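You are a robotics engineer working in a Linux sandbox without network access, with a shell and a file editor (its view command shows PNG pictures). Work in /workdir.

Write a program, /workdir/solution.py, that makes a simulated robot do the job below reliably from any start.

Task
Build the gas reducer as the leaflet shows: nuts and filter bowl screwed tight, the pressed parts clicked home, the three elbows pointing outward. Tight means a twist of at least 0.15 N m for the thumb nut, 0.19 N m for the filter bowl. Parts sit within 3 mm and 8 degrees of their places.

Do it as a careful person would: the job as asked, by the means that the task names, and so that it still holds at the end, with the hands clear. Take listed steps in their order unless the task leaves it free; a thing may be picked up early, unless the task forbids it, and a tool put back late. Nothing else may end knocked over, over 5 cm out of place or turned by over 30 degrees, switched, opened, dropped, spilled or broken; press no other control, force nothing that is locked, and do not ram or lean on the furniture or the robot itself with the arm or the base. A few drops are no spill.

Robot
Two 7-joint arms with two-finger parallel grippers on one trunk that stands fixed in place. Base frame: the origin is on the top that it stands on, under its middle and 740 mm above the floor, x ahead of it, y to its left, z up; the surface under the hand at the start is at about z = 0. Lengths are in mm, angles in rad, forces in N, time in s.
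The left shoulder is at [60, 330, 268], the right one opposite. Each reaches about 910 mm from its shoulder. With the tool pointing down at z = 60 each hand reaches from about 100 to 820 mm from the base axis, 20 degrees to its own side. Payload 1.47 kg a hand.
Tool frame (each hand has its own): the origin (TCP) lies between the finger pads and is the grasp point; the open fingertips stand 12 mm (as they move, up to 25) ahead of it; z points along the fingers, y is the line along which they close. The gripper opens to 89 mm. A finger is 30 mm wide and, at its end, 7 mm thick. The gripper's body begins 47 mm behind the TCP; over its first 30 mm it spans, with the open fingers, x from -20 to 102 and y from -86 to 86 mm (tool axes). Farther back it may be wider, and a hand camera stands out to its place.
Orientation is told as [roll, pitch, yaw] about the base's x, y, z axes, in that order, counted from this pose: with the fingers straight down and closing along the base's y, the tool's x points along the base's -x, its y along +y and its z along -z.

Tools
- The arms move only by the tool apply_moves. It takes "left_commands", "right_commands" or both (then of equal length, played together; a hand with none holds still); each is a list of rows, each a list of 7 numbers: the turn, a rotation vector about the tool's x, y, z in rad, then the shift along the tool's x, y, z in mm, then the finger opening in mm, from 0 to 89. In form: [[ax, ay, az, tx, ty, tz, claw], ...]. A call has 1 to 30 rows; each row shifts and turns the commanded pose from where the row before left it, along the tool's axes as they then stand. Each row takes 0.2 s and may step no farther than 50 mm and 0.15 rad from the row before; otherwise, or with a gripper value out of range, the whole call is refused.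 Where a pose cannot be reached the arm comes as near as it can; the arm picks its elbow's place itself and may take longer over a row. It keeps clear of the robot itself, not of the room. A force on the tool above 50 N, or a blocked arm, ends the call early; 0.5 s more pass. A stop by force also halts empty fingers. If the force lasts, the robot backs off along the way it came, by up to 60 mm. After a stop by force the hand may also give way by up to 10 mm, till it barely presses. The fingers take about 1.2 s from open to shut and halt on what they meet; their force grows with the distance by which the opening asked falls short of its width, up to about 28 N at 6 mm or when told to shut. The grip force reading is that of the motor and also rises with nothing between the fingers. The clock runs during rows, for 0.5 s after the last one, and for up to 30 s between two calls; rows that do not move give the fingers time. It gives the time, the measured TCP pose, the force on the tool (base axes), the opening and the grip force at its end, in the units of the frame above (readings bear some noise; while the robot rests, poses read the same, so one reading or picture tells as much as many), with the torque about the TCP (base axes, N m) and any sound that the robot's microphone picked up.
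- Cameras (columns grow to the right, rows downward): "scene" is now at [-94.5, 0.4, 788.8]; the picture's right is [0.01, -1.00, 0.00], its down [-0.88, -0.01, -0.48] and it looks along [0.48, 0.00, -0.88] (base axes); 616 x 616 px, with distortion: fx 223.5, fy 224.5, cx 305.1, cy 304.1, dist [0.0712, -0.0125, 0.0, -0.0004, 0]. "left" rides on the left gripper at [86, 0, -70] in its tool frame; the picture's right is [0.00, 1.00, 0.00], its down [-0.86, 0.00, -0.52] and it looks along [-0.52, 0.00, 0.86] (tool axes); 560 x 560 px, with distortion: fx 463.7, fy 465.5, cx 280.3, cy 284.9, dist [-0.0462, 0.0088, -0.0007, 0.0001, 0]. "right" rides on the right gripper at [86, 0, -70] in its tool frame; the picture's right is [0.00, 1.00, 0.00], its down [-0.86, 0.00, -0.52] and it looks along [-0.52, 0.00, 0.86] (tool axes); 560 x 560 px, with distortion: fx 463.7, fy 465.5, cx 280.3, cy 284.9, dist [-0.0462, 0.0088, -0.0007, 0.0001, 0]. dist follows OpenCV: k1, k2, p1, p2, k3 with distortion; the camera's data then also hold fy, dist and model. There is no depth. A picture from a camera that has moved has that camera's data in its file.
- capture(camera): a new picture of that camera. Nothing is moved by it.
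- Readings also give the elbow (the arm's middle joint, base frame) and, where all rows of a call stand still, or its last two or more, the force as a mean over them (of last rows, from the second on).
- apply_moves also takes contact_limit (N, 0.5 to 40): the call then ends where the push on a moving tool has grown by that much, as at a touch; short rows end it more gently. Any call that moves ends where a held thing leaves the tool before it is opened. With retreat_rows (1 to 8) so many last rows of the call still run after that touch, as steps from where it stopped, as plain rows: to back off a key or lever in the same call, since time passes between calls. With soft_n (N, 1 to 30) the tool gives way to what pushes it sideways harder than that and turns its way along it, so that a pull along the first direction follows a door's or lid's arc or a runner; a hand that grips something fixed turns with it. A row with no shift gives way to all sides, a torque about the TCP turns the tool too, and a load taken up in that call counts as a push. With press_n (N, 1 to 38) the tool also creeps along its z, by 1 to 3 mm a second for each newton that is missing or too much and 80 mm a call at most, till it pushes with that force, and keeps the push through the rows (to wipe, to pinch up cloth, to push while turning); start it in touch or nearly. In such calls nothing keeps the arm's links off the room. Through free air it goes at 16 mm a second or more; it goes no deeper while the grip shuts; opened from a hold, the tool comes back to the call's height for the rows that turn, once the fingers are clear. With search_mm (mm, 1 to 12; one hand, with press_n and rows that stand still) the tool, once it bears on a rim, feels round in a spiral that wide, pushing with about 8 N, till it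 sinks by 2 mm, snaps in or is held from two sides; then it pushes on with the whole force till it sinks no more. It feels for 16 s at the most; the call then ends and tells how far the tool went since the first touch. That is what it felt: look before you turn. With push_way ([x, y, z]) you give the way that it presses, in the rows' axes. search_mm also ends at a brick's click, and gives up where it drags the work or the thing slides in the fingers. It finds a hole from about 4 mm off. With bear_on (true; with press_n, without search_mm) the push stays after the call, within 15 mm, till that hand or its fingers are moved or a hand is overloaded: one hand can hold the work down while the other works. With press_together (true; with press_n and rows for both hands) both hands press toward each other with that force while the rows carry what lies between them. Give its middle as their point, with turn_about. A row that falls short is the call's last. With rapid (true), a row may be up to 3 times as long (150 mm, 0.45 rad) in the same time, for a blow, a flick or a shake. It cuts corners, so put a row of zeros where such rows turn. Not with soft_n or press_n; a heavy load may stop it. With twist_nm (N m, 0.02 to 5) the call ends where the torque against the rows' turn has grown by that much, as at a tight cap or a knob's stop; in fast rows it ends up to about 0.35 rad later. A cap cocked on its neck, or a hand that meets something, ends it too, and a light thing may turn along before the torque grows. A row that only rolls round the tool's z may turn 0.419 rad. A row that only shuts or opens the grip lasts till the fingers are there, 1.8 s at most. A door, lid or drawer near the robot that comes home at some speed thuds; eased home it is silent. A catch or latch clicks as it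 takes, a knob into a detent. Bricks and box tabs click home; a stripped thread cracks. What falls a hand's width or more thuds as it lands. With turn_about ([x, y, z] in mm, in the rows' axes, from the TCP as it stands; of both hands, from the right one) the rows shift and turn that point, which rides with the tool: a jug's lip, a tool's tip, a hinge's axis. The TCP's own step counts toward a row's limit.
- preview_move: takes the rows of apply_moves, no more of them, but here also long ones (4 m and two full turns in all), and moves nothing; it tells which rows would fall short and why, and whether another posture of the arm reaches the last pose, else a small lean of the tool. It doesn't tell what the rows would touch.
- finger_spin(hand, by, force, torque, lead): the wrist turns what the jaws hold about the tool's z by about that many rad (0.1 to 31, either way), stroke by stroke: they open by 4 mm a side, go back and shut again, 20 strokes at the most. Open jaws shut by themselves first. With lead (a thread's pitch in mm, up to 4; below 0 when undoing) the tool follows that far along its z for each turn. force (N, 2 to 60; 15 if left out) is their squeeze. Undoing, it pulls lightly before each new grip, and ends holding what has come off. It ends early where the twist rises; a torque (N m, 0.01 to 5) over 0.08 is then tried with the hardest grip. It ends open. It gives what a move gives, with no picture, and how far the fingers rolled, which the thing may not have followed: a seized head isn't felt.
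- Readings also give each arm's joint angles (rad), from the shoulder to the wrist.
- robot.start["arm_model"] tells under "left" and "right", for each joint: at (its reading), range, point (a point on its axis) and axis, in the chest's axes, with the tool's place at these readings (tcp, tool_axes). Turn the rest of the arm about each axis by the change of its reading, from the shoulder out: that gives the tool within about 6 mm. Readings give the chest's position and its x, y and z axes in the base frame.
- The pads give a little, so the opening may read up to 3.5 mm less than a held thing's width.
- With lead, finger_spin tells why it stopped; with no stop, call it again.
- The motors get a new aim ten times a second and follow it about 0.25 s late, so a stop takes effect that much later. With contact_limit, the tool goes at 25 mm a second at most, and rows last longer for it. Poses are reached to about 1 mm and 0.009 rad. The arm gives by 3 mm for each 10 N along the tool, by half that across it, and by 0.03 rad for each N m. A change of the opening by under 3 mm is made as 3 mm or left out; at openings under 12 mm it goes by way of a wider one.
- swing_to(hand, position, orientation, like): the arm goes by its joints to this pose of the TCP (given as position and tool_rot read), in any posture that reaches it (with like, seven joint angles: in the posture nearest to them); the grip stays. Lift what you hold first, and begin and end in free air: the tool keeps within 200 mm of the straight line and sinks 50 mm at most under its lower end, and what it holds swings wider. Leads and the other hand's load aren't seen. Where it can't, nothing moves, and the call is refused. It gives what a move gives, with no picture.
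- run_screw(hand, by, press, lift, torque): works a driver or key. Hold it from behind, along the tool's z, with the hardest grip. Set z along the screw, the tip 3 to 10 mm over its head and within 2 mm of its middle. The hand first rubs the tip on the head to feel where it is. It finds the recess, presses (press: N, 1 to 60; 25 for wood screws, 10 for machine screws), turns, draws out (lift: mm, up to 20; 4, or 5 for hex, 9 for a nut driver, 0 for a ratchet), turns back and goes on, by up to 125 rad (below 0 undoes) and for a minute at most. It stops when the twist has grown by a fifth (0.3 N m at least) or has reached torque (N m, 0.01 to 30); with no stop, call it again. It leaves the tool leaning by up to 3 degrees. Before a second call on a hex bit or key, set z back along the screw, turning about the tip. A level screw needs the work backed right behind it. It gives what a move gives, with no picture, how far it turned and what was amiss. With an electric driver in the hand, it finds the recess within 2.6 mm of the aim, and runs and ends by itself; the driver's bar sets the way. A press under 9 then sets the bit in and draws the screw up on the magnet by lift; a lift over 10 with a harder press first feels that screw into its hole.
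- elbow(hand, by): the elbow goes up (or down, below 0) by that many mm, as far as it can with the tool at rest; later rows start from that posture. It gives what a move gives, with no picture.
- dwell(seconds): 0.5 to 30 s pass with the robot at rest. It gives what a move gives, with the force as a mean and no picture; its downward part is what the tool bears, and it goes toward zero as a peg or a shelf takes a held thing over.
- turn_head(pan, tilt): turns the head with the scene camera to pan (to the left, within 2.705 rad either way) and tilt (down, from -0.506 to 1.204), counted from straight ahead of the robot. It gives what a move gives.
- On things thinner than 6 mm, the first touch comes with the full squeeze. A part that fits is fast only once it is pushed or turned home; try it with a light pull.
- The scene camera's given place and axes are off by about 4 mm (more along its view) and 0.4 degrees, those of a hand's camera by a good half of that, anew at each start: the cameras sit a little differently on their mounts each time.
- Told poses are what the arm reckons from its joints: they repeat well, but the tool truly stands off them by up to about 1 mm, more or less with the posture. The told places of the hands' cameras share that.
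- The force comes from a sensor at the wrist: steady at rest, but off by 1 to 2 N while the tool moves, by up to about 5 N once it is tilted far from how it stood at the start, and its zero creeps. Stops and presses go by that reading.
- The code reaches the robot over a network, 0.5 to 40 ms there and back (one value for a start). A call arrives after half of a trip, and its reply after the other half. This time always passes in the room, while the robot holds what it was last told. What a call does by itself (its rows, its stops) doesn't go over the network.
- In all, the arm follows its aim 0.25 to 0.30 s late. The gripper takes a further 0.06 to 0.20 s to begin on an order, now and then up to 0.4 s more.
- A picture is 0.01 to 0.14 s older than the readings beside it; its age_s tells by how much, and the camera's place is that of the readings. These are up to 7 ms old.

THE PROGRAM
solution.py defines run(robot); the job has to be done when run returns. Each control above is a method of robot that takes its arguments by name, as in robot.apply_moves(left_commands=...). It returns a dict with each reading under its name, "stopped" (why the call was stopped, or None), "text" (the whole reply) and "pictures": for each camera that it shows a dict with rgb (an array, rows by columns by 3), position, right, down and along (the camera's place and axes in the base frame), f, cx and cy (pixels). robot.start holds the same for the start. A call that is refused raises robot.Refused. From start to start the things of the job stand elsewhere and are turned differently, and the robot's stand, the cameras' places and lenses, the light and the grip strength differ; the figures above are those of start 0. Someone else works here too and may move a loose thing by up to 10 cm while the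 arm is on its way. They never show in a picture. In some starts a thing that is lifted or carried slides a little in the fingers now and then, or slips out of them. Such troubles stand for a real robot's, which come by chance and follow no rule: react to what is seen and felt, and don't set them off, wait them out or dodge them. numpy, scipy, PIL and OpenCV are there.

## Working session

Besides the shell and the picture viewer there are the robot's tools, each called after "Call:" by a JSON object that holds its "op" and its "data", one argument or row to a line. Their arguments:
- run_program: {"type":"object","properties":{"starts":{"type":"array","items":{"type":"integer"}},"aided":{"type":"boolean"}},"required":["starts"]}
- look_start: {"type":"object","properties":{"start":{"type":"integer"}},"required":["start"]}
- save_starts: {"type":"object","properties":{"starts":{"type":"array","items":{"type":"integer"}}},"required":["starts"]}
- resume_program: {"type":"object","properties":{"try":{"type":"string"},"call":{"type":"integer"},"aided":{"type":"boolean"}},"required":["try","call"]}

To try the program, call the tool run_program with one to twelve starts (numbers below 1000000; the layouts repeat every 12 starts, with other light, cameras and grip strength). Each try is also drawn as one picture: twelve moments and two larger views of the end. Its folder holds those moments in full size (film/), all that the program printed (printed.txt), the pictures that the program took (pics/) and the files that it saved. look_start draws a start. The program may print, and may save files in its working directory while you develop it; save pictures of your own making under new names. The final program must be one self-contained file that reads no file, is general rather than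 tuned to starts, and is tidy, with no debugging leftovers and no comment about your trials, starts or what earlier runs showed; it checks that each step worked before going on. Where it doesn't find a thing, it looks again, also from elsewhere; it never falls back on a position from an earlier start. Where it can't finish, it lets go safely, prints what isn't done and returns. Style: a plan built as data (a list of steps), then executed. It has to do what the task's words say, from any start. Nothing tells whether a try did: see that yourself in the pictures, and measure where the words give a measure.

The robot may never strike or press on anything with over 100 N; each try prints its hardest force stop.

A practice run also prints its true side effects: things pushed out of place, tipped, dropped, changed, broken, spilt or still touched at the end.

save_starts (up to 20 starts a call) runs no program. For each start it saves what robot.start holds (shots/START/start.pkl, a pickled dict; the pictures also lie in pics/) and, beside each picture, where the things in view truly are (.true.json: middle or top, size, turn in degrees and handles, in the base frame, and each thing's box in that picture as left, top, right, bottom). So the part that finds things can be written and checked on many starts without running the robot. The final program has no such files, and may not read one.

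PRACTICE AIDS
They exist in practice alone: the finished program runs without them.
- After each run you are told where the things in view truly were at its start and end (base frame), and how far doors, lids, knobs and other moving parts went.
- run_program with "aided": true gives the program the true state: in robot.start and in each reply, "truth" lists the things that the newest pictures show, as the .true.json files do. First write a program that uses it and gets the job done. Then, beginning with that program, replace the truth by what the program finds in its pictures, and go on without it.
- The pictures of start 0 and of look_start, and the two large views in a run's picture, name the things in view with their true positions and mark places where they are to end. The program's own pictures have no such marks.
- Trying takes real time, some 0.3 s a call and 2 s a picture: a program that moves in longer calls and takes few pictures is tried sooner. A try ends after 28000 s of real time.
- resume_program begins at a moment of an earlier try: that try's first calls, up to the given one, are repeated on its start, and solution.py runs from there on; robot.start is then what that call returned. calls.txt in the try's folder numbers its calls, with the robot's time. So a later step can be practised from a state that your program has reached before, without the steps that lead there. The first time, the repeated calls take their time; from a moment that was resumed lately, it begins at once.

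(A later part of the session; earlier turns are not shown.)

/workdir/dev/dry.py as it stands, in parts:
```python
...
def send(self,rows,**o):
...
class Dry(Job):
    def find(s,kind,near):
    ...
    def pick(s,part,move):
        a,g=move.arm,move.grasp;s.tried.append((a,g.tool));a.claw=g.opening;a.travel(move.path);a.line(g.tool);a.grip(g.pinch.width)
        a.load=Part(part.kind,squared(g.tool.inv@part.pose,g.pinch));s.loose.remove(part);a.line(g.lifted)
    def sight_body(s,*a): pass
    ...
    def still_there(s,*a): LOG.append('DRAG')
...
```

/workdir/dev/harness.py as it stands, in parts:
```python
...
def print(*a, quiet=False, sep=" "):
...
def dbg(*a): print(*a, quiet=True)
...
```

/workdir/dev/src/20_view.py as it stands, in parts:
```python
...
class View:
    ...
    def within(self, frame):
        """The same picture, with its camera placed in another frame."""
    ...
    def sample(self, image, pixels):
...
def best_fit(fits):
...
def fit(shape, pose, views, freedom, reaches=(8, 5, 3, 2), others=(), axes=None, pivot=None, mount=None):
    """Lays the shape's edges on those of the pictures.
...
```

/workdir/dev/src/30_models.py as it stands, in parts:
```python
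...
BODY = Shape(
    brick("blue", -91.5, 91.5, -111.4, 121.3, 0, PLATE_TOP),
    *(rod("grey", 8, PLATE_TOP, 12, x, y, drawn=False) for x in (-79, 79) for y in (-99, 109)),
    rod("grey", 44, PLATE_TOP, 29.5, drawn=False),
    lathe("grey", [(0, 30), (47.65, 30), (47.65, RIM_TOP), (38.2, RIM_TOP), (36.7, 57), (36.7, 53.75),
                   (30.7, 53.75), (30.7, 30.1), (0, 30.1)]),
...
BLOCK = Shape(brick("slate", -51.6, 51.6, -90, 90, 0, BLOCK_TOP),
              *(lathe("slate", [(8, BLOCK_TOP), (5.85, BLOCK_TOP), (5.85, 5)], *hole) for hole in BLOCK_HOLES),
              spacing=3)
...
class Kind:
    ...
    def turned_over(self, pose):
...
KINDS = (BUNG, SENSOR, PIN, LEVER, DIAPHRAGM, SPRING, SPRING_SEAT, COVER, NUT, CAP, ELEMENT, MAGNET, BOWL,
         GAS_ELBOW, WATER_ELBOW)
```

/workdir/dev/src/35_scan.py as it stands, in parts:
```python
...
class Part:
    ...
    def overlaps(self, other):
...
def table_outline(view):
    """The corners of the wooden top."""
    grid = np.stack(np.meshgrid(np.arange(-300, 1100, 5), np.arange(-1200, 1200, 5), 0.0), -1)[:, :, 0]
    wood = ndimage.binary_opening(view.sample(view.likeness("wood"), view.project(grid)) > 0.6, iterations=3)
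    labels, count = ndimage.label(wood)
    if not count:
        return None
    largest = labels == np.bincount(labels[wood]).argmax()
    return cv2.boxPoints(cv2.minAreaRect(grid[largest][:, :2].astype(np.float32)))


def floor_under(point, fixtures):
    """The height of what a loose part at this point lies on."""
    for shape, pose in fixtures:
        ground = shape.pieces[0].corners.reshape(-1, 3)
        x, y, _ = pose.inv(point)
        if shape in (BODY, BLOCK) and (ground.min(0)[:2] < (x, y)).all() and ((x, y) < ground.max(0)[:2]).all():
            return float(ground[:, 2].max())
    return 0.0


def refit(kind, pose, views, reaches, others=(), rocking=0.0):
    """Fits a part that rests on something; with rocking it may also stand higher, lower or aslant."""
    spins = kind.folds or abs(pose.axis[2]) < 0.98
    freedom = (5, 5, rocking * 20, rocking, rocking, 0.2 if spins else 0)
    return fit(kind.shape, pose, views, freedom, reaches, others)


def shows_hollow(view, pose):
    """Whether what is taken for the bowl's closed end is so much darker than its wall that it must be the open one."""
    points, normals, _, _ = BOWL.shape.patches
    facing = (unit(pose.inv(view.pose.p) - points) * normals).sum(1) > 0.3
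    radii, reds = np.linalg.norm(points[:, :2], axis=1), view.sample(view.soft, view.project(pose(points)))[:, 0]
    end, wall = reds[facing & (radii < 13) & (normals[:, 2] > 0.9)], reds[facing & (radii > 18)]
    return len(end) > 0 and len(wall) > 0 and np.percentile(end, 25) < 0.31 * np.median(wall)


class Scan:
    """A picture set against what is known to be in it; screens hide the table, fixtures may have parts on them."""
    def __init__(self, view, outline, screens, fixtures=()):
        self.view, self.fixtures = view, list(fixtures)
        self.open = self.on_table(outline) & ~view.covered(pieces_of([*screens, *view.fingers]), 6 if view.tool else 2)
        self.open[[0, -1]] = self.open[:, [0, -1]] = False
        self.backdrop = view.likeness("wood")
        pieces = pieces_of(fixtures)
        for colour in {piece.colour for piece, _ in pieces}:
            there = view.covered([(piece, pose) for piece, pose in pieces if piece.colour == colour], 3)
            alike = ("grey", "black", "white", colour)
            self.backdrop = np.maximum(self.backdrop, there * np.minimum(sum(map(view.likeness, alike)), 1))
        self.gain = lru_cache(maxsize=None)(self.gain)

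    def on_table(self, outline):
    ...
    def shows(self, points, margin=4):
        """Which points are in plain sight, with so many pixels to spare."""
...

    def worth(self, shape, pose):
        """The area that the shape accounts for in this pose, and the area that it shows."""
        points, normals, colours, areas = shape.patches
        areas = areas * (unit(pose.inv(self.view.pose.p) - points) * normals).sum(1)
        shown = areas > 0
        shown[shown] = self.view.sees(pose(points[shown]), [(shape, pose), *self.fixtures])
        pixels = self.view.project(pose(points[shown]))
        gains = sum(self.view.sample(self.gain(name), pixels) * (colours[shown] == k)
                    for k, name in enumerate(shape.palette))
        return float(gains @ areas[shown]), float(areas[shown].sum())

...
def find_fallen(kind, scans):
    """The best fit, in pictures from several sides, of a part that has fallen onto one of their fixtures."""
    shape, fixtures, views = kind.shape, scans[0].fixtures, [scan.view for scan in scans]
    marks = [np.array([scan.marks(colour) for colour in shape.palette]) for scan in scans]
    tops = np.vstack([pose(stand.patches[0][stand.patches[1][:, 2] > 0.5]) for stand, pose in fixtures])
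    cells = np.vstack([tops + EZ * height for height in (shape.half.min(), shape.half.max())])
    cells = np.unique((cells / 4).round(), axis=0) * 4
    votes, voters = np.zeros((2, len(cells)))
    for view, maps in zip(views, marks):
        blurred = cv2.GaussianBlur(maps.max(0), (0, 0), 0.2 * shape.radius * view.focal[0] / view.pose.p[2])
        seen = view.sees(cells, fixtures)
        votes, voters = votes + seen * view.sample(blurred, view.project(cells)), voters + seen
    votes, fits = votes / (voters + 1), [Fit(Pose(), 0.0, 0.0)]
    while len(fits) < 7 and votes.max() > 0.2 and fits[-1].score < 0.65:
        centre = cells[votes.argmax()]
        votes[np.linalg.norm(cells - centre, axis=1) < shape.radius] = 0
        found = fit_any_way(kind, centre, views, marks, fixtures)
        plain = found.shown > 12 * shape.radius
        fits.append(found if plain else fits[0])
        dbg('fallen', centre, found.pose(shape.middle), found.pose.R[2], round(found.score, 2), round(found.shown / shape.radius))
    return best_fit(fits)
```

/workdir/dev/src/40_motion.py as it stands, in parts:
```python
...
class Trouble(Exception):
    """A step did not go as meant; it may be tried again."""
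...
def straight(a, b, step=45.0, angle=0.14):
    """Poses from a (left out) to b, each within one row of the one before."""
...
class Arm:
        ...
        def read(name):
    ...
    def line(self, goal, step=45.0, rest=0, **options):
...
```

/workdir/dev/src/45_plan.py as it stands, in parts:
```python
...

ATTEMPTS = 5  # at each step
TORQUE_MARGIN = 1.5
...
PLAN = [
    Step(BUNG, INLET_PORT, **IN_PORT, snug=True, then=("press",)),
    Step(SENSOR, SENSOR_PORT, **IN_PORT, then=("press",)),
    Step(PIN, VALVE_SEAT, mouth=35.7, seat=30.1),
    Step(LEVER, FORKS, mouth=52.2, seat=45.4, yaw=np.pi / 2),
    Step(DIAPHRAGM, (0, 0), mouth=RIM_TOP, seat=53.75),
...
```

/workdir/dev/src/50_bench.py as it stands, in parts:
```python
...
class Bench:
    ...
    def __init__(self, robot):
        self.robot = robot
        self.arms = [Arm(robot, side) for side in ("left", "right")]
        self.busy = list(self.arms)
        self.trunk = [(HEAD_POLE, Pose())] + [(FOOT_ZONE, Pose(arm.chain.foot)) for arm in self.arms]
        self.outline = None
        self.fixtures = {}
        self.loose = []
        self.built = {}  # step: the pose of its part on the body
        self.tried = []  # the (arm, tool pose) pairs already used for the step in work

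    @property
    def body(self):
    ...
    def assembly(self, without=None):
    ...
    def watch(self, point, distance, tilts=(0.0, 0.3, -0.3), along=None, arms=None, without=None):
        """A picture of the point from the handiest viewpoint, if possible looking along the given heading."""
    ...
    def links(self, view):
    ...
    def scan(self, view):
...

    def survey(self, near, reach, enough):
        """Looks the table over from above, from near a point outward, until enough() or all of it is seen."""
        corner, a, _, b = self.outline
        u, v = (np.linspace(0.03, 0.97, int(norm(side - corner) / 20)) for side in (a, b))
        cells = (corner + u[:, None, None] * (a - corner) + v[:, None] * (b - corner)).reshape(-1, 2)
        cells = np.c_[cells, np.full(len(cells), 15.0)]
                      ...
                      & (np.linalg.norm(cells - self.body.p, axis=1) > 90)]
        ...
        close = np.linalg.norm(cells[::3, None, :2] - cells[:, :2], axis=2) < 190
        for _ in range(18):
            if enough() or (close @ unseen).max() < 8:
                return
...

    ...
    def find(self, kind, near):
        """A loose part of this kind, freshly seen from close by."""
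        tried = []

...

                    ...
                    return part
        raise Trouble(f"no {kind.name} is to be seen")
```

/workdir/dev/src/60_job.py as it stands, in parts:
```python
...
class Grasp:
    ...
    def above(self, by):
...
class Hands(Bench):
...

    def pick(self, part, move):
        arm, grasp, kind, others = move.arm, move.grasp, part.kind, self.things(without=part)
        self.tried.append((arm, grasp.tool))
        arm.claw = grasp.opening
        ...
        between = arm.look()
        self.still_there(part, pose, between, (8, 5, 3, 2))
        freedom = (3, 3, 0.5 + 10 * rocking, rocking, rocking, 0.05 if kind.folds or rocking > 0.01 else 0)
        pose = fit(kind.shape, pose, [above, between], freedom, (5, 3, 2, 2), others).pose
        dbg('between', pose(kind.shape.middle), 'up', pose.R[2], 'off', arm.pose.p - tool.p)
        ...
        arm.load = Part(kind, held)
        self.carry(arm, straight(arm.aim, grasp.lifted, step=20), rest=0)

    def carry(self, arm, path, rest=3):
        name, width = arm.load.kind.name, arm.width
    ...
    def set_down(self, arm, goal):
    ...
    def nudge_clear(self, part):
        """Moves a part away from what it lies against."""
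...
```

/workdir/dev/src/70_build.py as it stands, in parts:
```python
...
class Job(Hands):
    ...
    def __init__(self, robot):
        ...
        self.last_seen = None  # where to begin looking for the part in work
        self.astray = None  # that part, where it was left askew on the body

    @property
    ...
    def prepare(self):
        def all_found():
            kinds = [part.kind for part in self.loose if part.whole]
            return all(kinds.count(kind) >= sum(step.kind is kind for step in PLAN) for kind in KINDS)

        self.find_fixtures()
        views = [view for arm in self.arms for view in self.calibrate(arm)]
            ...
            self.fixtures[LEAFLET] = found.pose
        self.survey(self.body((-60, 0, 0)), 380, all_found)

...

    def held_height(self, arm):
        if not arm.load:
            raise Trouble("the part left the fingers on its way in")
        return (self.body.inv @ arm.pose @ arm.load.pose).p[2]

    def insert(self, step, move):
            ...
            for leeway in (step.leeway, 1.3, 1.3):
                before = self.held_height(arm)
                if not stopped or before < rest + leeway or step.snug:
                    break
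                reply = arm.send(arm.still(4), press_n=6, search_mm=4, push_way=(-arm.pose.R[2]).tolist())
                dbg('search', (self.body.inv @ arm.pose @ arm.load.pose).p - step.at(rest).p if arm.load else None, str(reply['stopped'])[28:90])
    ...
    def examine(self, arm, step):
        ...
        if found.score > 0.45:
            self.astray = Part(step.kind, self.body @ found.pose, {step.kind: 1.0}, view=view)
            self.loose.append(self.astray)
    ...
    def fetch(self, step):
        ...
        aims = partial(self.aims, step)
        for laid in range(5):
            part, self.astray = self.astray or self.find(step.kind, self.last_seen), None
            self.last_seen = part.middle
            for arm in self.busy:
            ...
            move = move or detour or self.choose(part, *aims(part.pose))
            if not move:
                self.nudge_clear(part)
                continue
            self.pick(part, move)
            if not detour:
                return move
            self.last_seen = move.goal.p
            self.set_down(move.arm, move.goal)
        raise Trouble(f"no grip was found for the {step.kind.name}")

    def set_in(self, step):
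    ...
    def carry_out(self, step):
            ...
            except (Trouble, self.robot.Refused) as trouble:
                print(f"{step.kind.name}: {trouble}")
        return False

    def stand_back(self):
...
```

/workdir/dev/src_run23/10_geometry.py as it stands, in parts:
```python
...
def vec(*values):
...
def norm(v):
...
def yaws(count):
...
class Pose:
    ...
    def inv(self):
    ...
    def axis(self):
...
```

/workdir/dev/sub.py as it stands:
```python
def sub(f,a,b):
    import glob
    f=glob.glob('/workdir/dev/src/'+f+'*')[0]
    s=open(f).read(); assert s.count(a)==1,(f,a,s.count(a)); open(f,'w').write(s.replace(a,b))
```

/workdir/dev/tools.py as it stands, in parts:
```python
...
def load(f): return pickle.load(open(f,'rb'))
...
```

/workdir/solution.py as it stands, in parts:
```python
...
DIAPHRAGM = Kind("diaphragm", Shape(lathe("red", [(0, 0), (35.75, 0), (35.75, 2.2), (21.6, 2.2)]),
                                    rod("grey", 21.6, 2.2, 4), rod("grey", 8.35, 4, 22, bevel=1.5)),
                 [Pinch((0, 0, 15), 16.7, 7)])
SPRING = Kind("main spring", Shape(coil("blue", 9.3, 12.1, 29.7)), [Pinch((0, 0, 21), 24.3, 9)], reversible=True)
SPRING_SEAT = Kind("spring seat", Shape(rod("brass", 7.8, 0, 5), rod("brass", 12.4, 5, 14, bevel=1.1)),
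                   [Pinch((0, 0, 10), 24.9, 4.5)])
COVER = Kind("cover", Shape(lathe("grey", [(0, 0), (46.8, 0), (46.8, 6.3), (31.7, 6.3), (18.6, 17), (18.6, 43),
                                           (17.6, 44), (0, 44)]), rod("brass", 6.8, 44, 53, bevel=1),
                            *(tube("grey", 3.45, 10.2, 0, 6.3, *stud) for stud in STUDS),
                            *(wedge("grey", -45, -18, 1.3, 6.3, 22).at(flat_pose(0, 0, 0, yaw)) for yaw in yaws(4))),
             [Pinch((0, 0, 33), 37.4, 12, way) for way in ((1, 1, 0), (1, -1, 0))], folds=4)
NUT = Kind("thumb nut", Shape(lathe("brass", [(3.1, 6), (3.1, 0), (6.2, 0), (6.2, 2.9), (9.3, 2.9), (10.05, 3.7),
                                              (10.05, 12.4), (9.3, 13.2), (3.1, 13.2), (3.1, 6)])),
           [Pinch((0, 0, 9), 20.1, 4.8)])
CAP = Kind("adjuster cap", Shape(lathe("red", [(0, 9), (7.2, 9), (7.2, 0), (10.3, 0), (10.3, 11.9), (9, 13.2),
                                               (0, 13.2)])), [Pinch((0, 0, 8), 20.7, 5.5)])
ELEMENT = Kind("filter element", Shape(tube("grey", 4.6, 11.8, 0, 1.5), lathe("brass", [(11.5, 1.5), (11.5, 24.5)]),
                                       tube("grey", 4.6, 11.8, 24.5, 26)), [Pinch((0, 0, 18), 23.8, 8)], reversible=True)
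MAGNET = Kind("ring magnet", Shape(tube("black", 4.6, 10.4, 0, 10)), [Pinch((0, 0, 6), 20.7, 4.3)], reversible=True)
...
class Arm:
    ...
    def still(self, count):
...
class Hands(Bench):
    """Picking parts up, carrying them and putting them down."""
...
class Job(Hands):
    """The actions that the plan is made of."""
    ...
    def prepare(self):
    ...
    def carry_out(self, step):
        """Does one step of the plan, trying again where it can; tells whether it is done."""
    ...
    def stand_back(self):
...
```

```bash
cd /workdir && cat dev/src/15_shapes.py; ls runs | tail -12; cat dev/sec.sh; cat dev/e12.py | cut -c1-200
```

```text
# ---------------------------------------------------------------- shapes

@dataclass
class Piece:
    """A skin of quadrilaterals: corners[i, j] is corner j of ring i, rings counted from the underside."""
    corners: np.ndarray
    colour: str
    smooth: bool = True
    drawn: bool = True

    def at(self, pose):
        return Piece(pose(self.corners), self.colour, self.smooth, self.drawn)

    @cached_property
    def dots(self):
        """The corners, and further points along the long edges."""
        here = self.corners.reshape(-1, 3)
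        return np.vstack([here] + [spread(here, np.roll(self.corners, 1, k).reshape(-1, 3), 15)[0] for k in (0, 1)])


def lathe(colour, profile, x=0.0, y=0.0, sides=None, drawn=True):
    """A turned piece from (radius, height) pairs that run out along the underside, up, and in along the top."""
    r, z = np.array(profile, float).T
    count = sides or (24 if r.max() < 14 else 48)
    a = np.arange(count) * 2 * np.pi / count
    r = r * (1 if sides else 1 + 3.3 / count ** 2)
    corners = np.stack([np.outer(r, np.cos(a)) + x, np.outer(r, np.sin(a)) + y, np.outer(z, np.ones(count))], -1)
    return Piece(corners, colour, not sides, drawn)


def rod(colour, radius, z0, z1, x=0.0, y=0.0, bevel=0.0, **options):
    edge = [(radius, z1 - bevel), (radius - bevel, z1)] if bevel else [(radius, z1)]
    return lathe(colour, [(0, z0), (radius, z0), *edge, (0, z1)], x, y, **options)


def tube(colour, inner, outer, z0, z1, x=0.0, y=0.0):
    half = (z0 + z1) / 2
    return lathe(colour, [(inner, half), (inner, z0), (outer, z0), (outer, z1), (inner, z1), (inner, half)], x, y)


def coil(colour, inner, outer, height):
    """A tube whose ends are rounded like wire."""
    wire = (outer - inner) / 2
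    end = [(outer - wire - wire * np.cos(a), wire - wire * np.sin(a)) for a in yaws(12)[:7]]
    return lathe(colour, [(inner, height / 2), *end, *((r, height - z) for r, z in end[::-1]), (inner, height / 2)])


def brick(colour, x0, x1, y0, y1, z0, z1, drawn=True):
    (x0, x1), (y0, y1) = sorted((x0, x1)), sorted((y0, y1))
    ring = np.array([(x0, y0), (x1, y0), (x1, y1), (x0, y1)], float)
    middle = np.tile(ring.mean(0), (4, 1))
    rings = [np.c_[xy, np.full(4, z)] for xy, z in ((middle, z0), (ring, z0), (ring, z1), (middle, z1))]
    return Piece(np.array(rings), colour, False, drawn)


def wedge(colour, toe, heel, half_width, z0, z1):
    """A piece that rises along x from its toe to its upright heel."""
    piece = brick(colour, toe, heel, -half_width, half_width, z0, z1)
    piece.corners[2:, :, 0] = heel - (heel - piece.corners[2:, :, 0]) * 0.005
    return piece


def spread(starts, ends, spacing):
    """Evenly spaced points on line segments, with the segment and the length that each stands for."""
    lengths = np.linalg.norm(ends - starts, axis=1)
    counts = np.where(lengths > 0.05, np.maximum(1, np.round(lengths / spacing)), 0).astype(int)
    owner = np.repeat(np.arange(len(starts)), counts)
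    share = (np.arange(counts.sum()) - np.repeat(np.cumsum(counts) - counts, counts) + 0.5) / counts[owner]
    return starts[owner] + (ends - starts)[owner] * share[:, None], owner, (lengths / np.maximum(counts, 1))[owner]


class Shape:
    def __init__(self, *pieces, spacing=1.6):
        self.pieces, self.spacing = pieces, spacing
        quads, normals, colours, edges = [], [], [], []
        for piece in pieces:
            here, beside = piece.corners, np.roll(piece.corners, -1, 1)
            quad = np.stack([here[:-1], beside[:-1], beside[1:], here[1:]], 2)
            normal = unit(np.cross(quad[:, :, 2] - quad[:, :, 0], quad[:, :, 3] - quad[:, :, 1]))
            quads.append(quad.reshape(-1, 4, 3))
            normals.append(normal.reshape(-1, 3))
            colours += [piece.colour] * len(quads[-1])
            rings = (here[1:-1], beside[1:-1], normal[:-1], normal[1:], True)
            seams = (here[:-1], here[1:], np.roll(normal, 1, 1), normal, not piece.smooth)
            for *arrays, creased in (rings, seams) if piece.drawn else ():
                a, b, left, right = (array.reshape(-1, 3) for array in arrays)
                points, i, lengths = spread(a, b, spacing)
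                sharp = creased & ((left * right).sum(1) < 0.8)
                edges.append((points, unit(b - a)[i], left[i], right[i], sharp[i], lengths))
        self.quads, self.normals = np.vstack(quads), np.vstack(normals)
        self.palette, self.colours = np.unique(colours, return_inverse=True)
        self.points, self.ways, self.left, self.right, self.sharp, self.lengths = map(np.concatenate, zip(*edges))
        self.corners = np.unique(self.quads.reshape(-1, 3).round(2), axis=0)
        self.middle = (self.corners.min(0) + self.corners.max(0)) / 2
        self.half = self.corners.max(0) - self.middle
        self.radius = float(np.linalg.norm(self.corners - self.middle, axis=1).max())

    @cached_property
    def patches(self):
        """Points spread over the surface, with their normals, colours and areas."""
        a, b, c, d = self.quads.transpose(1, 0, 2)
        low, high = (a + b) / 2, (c + d) / 2
        middles, strip, heights = spread(low, high, self.spacing)
        share = np.linalg.norm(middles - low[strip], axis=1) / np.linalg.norm(high - low, axis=1)[strip]
        starts, ends = (u[strip] + (v - u)[strip] * share[:, None] for u, v in ((a, d), (b, c)))
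        points, row, widths = spread(starts, ends, self.spacing)
        return points, self.normals[strip[row]], self.colours[strip[row]], widths * heights[row]

    def thinned(self, spacing):
        points = np.r_[self.corners, self.points, self.patches[0]]
        return points[np.unique((points / spacing).round(), axis=0, return_index=True)[1]]

    @cached_property
    def balls(self):
        points = self.thinned(5)
        return np.c_[points, np.zeros(len(points))]

    @cached_property
    def tree(self):
        return cKDTree(self.thinned(1.5))

    @cached_property
    def weight_centre(self):
        points, _, _, areas = self.patches
        return np.average(points, 0, areas)

    def resting(self, R, xy, floor=0.0):
        """The pose, turned by R, that has the middle over xy and the lowest point on the floor."""
        return Pose((*(xy[:2] - (R @ self.middle)[:2]), floor - (self.corners @ R[2]).min()), R)

    def hides(self, eye, points):
        """Which points lie behind this shape as seen from the eye, all in the shape's own frame."""
        hidden = np.zeros(len(points), bool)
        sight = points - eye
        reach = np.linalg.norm(sight, axis=1)
        sight = sight / reach[:, None]
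        near = np.flatnonzero(np.linalg.norm(np.cross(sight, self.middle - eye), axis=1) < self.radius)
        offsets = ((self.quads[:, 0] - eye) * self.normals).sum(1)
        facing = offsets < 0
        corners, normals, offsets = unit(self.quads[facing] - eye), self.normals[facing], offsets[facing]
        centres = unit(corners.sum(1))
        i, j = np.nonzero(sight[near] @ centres.T >= np.einsum("qck,qk->qc", corners, centres).min(1))
        i = near[i]
        walls = np.cross(corners, np.roll(corners, -1, 1))
        inside = (np.einsum("nck,nk->nc", walls[j], sight[i]) <= 1e-12).all(1)
        slope = np.minimum((normals[j] * sight[i]).sum(1), -1e-9)
        hidden[i[inside & (offsets[j] / slope < reach[i] - 0.7)]] = True
        return hidden


@lru_cache(maxsize=64)
def finger_shape(opening, margin=0.0):
    tip, half, m = tip_reach(opening), opening / 2, margin
    return Shape(*(brick("black", -wide - m, wide + m, side * (half + inner - m), side * (half + outer + m),
                         tip - back, tip - front + m)
                   for side in (-1, 1)
                   for wide, inner, outer, front, back in ((15, 0, 6.5, 0, 41), (8, 6, 12.5, 10, 41),
                                                           (16, 0, 19, 39, 75), (8, 12, 48, 44, 85))))


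028_start47
029_start41
030_start48
030_start50
030_start51
030_start52
030_start54
030_start55
030_start56
030_start57
030_start58
030_start69
#!/bin/bash
# sec.sh run start name
awk -v k="$3" '/^## =====/{on=index($0,k)>0} on' /workdir/runs/$(printf %03d $1)_start$2/log.txt
def restore(robot, built):
    job = Job(robot)
    job.outline = np.array([[-75.0, -495.0], [745.0, -495.0], [745.0, 690.0], [-75.0, 690.0]], np.float32)
    job.fixtures = {BODY:Pose([345.34473048488417, 101.51319690480845, -1.2536980463405927],[[0.9999768880257103, -0.006798780362354682, 0.0], [0.006798780362354685, 0.9999768880257105, 0.0], [0.0, 0.
    job.arms[0].mount.error = Pose([-0.8500366026588051, -0.3291432420553994, 4.94996212473569],[[0.9999888144372928, 0.004681863772718239, -0.0006716784287554519], [-0.004680957880764019, 0.999988141
    job.arms[1].mount.error = Pose([-0.03618022250865849, -0.9693019958123904, -0.4438925908994226],[[0.9999277148473888, 0.003343125910420558, 0.011549397786328793], [-0.003360039952029277, 0.9999933
    KN = {k.name: k for k in KINDS}
    job.loose = [Part(KN["diaphragm"],Pose([182.0367147986417, 463.9776816523675, 0.0],[[1.0, 0.0, 0.0], [0.0, 1.0, 0.0], [0.0, 0.0, 1.0]]),{KN["diaphragm"]:1.},True),Part(KN["filter element"],Pose([2
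    job.loose = [p for p in job.loose if any(s.kind is p.kind for s in PLAN[built:])]
    job.built = {s: s.at(s.seat) for s in PLAN[:built]}
    return job
def run(robot):
    job = restore(robot, 18)
    print(job.carry_out(PLAN[18]))
    job.stand_back()
```

```bash
cd /workdir && cp -r dev/src dev/src_run30b && cat > /tmp/ed.py <<'EOF'
exec(open('/workdir/dev/sub.py').read())
# --- scan: colour check of fallen fits, flip check
sub('35','''        self.gain = lru_cache(maxsize=None)(self.gain)
''','''        self.gain, self.marks = map(lru_cache(maxsize=None), (self.gain, self.marks))
''')
sub('35','''    def worth(self, shape, pose):
        """The area that the shape accounts for in this pose, and the area that it shows."""
''','''    def worth(self, shape, pose, gain=None):
        """The area that the shape accounts for in this pose, and the area that it shows."""
        gain = gain or self.gain
''')
sub('35','''        gains = sum(self.view.sample(self.gain(name), pixels) * (colours[shown] == k)
                    for k, name in enumerate(shape.palette))''','''        gains = sum(self.view.sample(gain(name), pixels) * (colours[shown] == k) for k, name in enumerate(shape.palette))''')
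sub('35','''        plain = found.shown > 12 * shape.radius
        fits.append(found if plain else fits[0])
        dbg('fallen', centre, found.pose(shape.middle), found.pose.R[2], round(found.score, 2), round(found.shown / shape.radius))
''','''        worth, shown = np.sum([scan.worth(shape, found.pose, scan.marks) for scan in scans], 0)
        fits.append(found if found.shown > 12 * shape.radius and worth > 0.2 * shown else fits[0])
        dbg('fallen', centre, found.pose(shape.middle), found.pose.R[2], round(found.score, 2), round(found.shown / shape.radius), round(worth / max(shown, 1), 2))
''')
sub('35','''def shows_hollow(view, pose):''','''def other_way_up(kind, pose, views, freedom, others):
    """The part's pose turned over, provided that the pictures clearly favour it."""
    fits = []
    for _ in range(4):
        fits.append(fit(kind.shape, pose, views, freedom, (8, 5, 3, 2), others))
        pose = kind.turned_over(fits[-1].pose)
    same, over = best_fit(fits[::2]), best_fit(fits[1::2])
    dbg('flip', round(same.score, 2), round(over.score, 2))
    return over.pose if over.score > max(same.score + 0.03, 0.45) else None


def shows_hollow(view, pose):''')
# --- bench: survey limit, find returns None, hunt
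sub('50','''    def survey(self, near, reach, enough):''','''    def survey(self, near, reach, enough, looks=18):''')
sub('50','''        for _ in range(18):
            if enough()''','''        for _ in range(looks):
            if enough()''')
sub('50','''        raise Trouble(f"no {kind.name} is to be seen")
''','''        return None

    def scans_round(self, stand):
        """Scans of the body or the parts plate from four sides."""
        pose, scans = self.fixtures[stand], []
        on_it = self.assembly() if stand is BODY else []
        for yaw in yaws(4) + len(self.tried):
            view = self.watch(pose((0, 0, 2 * stand.half[2] - 30 * (stand is BODY))), 260, (0.2, 0, 0.4), [yaw], hidden=True)
            if view:
                found = fit(stand, pose, [view], (3, 3, 0.7, 0, 0, 0.015), (8, 5, 3, 2), on_it)
                dbg('stand', found.pose.p - pose.p, round(found.score, 2))
                view = view.within(found.pose @ pose.inv) if found.score > 0.35 else view
                scans.append(Scan(view, self.outline, self.links(view), [(stand, pose), *on_it]))
        return scans

    def hunt(self, kind, stands, least):
        """A part of this kind that has fallen onto one of the stands, if one fits with at least this score."""
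        for scans in filter(None, map(self.scans_round, stands)):
            found = find_fallen(kind, scans)
            if found.score > least:
                part = Part(kind, found.pose, whole=False)
                part.view = max(scans, key=lambda scan: scan.worth(*part.thing, scan.marks)).view
                self.loose = [part] + [other for other in self.loose if other.odds and not part.overlaps(other)]
                return part
        return None
''')
EOF
python3 /tmp/ed.py; grep -n "odds" dev/src/*.py | cut -c1-170
```

```text
dev/src/35_scan.py:7:    odds: dict = field(default_factory=dict)  # how well each kind matches what was seen, 1 for the best
dev/src/35_scan.py:200:        odds = {other: worth / best for worth, other, _ in sorted(fits, key=first)}
dev/src/35_scan.py:201:        return Part(kind, pose, odds, bool(self.open[ndimage.binary_dilation(blob, iterations=4)].all()))
dev/src/50_bench.py:212:            parts = [part for part in self.loose if part.odds.get(kind, 0) > 0.6
dev/src/50_bench.py:214:            return sorted(parts, key=lambda part: (-part.odds[kind], not part.whole, norm(part.middle - near)))
dev/src/50_bench.py:250:                self.loose = [part] + [other for other in self.loose if other.odds and not part.overlaps(other)]
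```

```bash
cd /workdir && cat > /tmp/ed.py <<'EOF'
exec(open('/workdir/dev/sub.py').read())
sub('50','''        for yaw in yaws(4) + len(self.tried):
            view = self.watch(pose((0, 0, 2 * stand.half[2] - 30 * (stand is BODY))), 260, (0.2, 0, 0.4), [yaw], hidden=True)
''','''        for yaw in yaws(4):
            view = self.watch(pose((0, 0, 2 * stand.half[2] + 45)), 200, (0.2, 0, 0.4), [yaw])
''')
sub('50','''        self.tried = []  # the (arm, tool pose) pairs already used for the step in work
''','''        self.tried = []  # the (arm, tool pose) pairs already used for the step in work
        self.upset = set()  # the kinds of which a part may have fallen or been knocked over
''')
sub('50','''        """A loose part of this kind, freshly seen from close by."""''','''        """A part of this kind on the table, freshly seen from close by."""''')
open('/workdir/dev/src/50_bench.py','r+').write(open('/workdir/dev/src/50_bench.py').read().rstrip('\n')+'''

    def lacking(self, kind):
        """Whether fewer parts of this kind are known to lie on the table than are still needed."""
        at_hand = sum(part.kind is kind and part.whole and not floor_under(part.middle, self.fixtures.items())
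                      for part in self.loose)
        return at_hand < sum(step.kind is kind and step not in self.built for step in PLAN)

    def seek(self, kind, near):
        """A loose part of this kind. One that was lost near the point comes first, as it may lie in the way."""
        stands, close = [stand for stand in (BODY, BLOCK) if stand in self.fixtures], []
        if kind in self.upset:
            self.survey(near, 130, lambda: not self.lacking(kind), looks=2)
            close = [stand for stand in stands if self.lacking(kind)
                     and (np.abs(self.fixtures[stand].inv(near)) < stand.half + 130).all()]
        part = self.hunt(kind, close, 0.55) or self.find(kind, near) or self.hunt(kind, stands, 0.42)
        if not part:
            raise Trouble(f"no {kind.name} is to be seen")
        return part


''')
sub('60','''    def pick(self, part, move):
''','''    def pick(self, part, move):
        """Takes the part and lifts it. If it turns out to lie the other way up, it is left, and False returned."""
''')
sub('60','''        self.still_there(part, pose, between, (8, 5, 3, 2))
        freedom = (3, 3, 0.5 + 10 * rocking, rocking, rocking, 0.05 if kind.folds or rocking > 0.01 else 0)
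''','''        freedom = vec(3, 3, 0.5 + 10 * rocking, rocking, rocking, 0.05 if kind.folds or rocking > 0.01 else 0)
        if (kind.lies or kind in self.upset) and not kind.reversible:
            over = other_way_up(kind, pose, [part.view, above, between], freedom + (0, 0, 0.5, 0, 0, 0), others)
            if over:
                part.pose = over
                arm.line(grasp.above(grasp.headroom), rest=2)
                return False
        self.still_there(part, pose, between, (8, 5, 3, 2))
''')
sub('60','''        self.carry(arm, straight(arm.aim, grasp.lifted, step=20), rest=0)
''','''        self.carry(arm, straight(arm.aim, grasp.lifted, step=20), rest=0)
        return True
''')
sub('70','''        def all_found():
            kinds = [part.kind for part in self.loose if part.whole]
            return all(kinds.count(kind) >= sum(step.kind is kind for step in PLAN) for kind in KINDS)

''','')
sub('70','''380, all_found)''','''380, lambda: not any(map(self.lacking, KINDS)))''')
sub('70','''        self.astray = None  # that part, where it was left askew on the body
''','''        self.astray = None  # that part, if it has just been seen to lie otherwise than it should
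''')
sub('70','''Part(step.kind, self.body @ found.pose, {step.kind: 1.0}, view=view)''','''Part(step.kind, self.body @ found.pose, whole=False, view=view)''')
sub('70','''        for laid in range(5):
            part, self.astray = self.astray or self.find(step.kind, self.last_seen), None
''','''        for laid in range(7):
            part, self.astray = self.astray or self.seek(step.kind, self.last_seen), None
''')
sub('70','''            if not move:
                self.nudge_clear(part)
                continue
            self.pick(part, move)
            if not detour:
                return move
            self.last_seen = move.goal.p
            self.set_down(move.arm, move.goal)
''','''            if not move:
                self.nudge_clear(part)
            elif not self.pick(part, move):
                self.astray = part
            elif detour:
                self.last_seen = move.goal.p
                self.set_down(move.arm, move.goal)
            else:
                return move
''')
sub('70','''                print(f"{step.kind.name}: {trouble}")
        return False''','''                print(f"{step.kind.name}: {trouble}")
                self.upset.add(step.kind)
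        return False''')
sub('70','''    def held_height(self, arm):
        if not arm.load:
            raise Trouble("the part left the fingers on its way in")
        return (self.body.inv @ arm.pose @ arm.load.pose).p[2]
''','''    def held_at(self, arm):
        """Where the held part's underside is, in the body's frame."""
        if not arm.load:
            raise Trouble("the part left the fingers on its way in")
        return (self.body.inv @ arm.pose @ arm.load.pose).p
''')
sub('70','''            self.held_height(arm)
            if entered:
                return
''','''            if norm(self.held_at(arm)[:2] - step.place) < (5 if arm.pose.axis[2] < -0.99 else 8) and entered:
                return
''')
f='/workdir/dev/src/70_build.py'; s=open(f).read().replace('self.held_height(arm)','self.held_at(arm)[2]'); open(f,'w').write(s)
sub('45','ATTEMPTS = 5','ATTEMPTS = 6')
EOF
python3 /tmp/ed.py; sed -i 's/s.loose.remove(part);a.line(g.lifted)$/s.loose.remove(part);a.line(g.lifted);return True/' dev/dry.py; grep -h "^## relaxed" runs/030_*/log.txt runs/028_*/log.txt | python3 -c "
import sys,re,numpy as np
v=[]
for l in sys.stdin:
    m=re.search(r'\[(.*?)\]',l)
    if 'None' not in l: v.append(np.hypot(*map(float,m.group(1).split()[:2])))
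print(len(v),np.sort(v)[-20:].round(1))"
```

```text
360 [2.  2.  2.2 2.3 2.4 2.4 2.5 2.5 2.5 2.8 2.8 3.  3.1 3.2 3.2 4.1 4.2 4.2
 6.1 8.5]
```

```bash
cd /workdir && cat > /tmp/ed.py <<'EOF'
exec(open('/workdir/dev/sub.py').read())
sub('50','''if other.odds and not part.overlaps(other)]''','''if not part.overlaps(other)]''')
sub('50','''        if kind in self.upset:
            self.survey(''','''        if kind in self.upset:
            self.loose = [part for part in self.loose if part.odds]
            self.survey(''')
EOF
python3 /tmp/ed.py
cat > dev/faults.py <<'EOF'


FAULT_P = 0.5
_RNG = None; _PEND = []
_carry = Hands.carry
def _carry2(self, arm, path, rest=3):
    import sys
    who = sys._getframe(1).f_code.co_name
    if arm.load and _PEND and _PEND[0] == who:
        _PEND.pop(); k = int(_RNG.integers(0, len(path))) + (who == 'pick'); name = arm.load.kind.name
        rows = (arm.rows(path) + arm.still(5))[:k + 4]
        arm.claw = min(89.0, arm.width + 5)
        rows = [r[:6] + [arm.claw] if i >= k else r for i, r in enumerate(rows)]
        arm.trail = [arm.aim] + path
        arm.send(rows); arm.load = None
        print('INJECT', name, who, k, len(path), self.body.inv(arm.pose.p).round())
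        raise Trouble('slip')
    return _carry(self, arm, path, rest)
Hands.carry = _carry2
def run(robot):
    global _RNG
    _RNG = np.random.default_rng(int(robot.start['pictures']['scene']['rgb'].sum()))
    job, failed = Job(robot), []
    job.prepare()
    for step in PLAN:
        if COVER in failed and step.kind in (NUT, CAP) or SPRING in failed and step.kind is SPRING_SEAT or DIAPHRAGM in failed and step.kind in (SPRING, SPRING_SEAT) or ELEMENT in failed and step.kind is MAGNET: continue
        _PEND[:] = [('bring' if _RNG.random() < .8 else 'pick')] if _RNG.random() < FAULT_P else []
        if not job.carry_out(step):
            failed.append(step.kind); print('FAILED', step.kind.name); _PEND.clear(); job.stand_back(); job.astray = None
    job.stand_back()
    print('failed:', [k.name for k in failed])
EOF
timeout 500 python3 dev/dry.py 30:48 30:57 | cut -c1-250; dev/build.sh dev/faults.py; cat dev/build.sh; python3 -m pyflakes solution.py 2>&1 | head
```

```text
30:48 valve pin OK 5s no move 0 | move right yaw -3.4 tilt -0.3 open 25.7 to [165. 146.   0.] yaw -2.88 | move right yaw -2.88 tilt 0.0 open 25.7 to [344.  18.  31.] yaw -1.57
30:48 thumb nut OK 4s no move 0 | move right yaw -3.93 tilt -0.6 open 34.1 to [165. -99.   0.] yaw -3.4 | move left yaw -4.19 tilt 0.0 open 34.1 to [383. -38.  72.] yaw -4.18 | attend left open 29 price 0.0 room 4.3
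30:48 filter bowl OK 15s no move 0 | move right yaw -0.24 tilt 0.0 open 51.5 to [165. 136.  19.] yaw -1.57 | move left yaw -4.71 tilt -0.6 open 51.5 to [344.  88.  37.] yaw -4.71 | attend left open 46 price 0.0 room 11.1
30:48 water elbow OK 9s no move 0 | move right yaw -1.16 tilt 0.0 open 46.9 to [153. 126.   9.] yaw -3.06 | move right yaw -1.49 tilt 0.8 open 53.3 to [367. -79.  36.] yaw -3.14 | attend right open 0 price 0.0 room 19.2
30:57 inlet bung OK 12s no move 0 | no move 0 | no move 0 | DRAG | move left yaw 1.3 tilt 0.95 open 31.5 to [417. 118.  36.] yaw -2.37 | attend left open 0 price 0.0 room 11.0
30:57 temperature sensor OK 9s no move 0 | move right yaw -1.92 tilt 0.0 open 29.6 to [ 445. -228.    9.] yaw -1.57 | move left yaw 1.57 tilt 0.95 open 29.6 to [417.  82.  36.] yaw -4.45 | attend left open 0 price 0.0 room 16.9
30:57 thumb nut OK 5s no move 0 | move left yaw 0.52 tilt 0.3 open 34.1 to [480. 420.   0.] yaw -4.19 | move left yaw -2.62 tilt 0.0 open 34.1 to [307. 139.  72.] yaw -2.62 | attend left open 29 price 0.0 room 4.3
30:57 filter bowl OK 14s no move 0 | move right yaw -0.6 tilt 0.0 open 51.5 to [ 463. -263.   19.] yaw -3.93 | move left yaw -3.93 tilt 0.95 open 51.5 to [346. 187.  37.] yaw -3.41 | attend left open 46 price 0.0 room 7.3
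30:57 water elbow OK 9s no move 0 | move right yaw -1.74 tilt 0.0 open 40.9 to [ 448. -226.    9.] yaw -3.84 | move right yaw -2.27 tilt 0.95 open 53.3 to [367.  20.  36.] yaw -3.15 | attend right open 0 price 0.0 room 19.0
#!/bin/bash
# build.sh [experiment.py]: development build with the logging harness
cd /workdir; cat dev/src/*.py $1 dev/harness.py > solution.py; python3 -m py_compile solution.py
python3.13: No module named pyflakes
```

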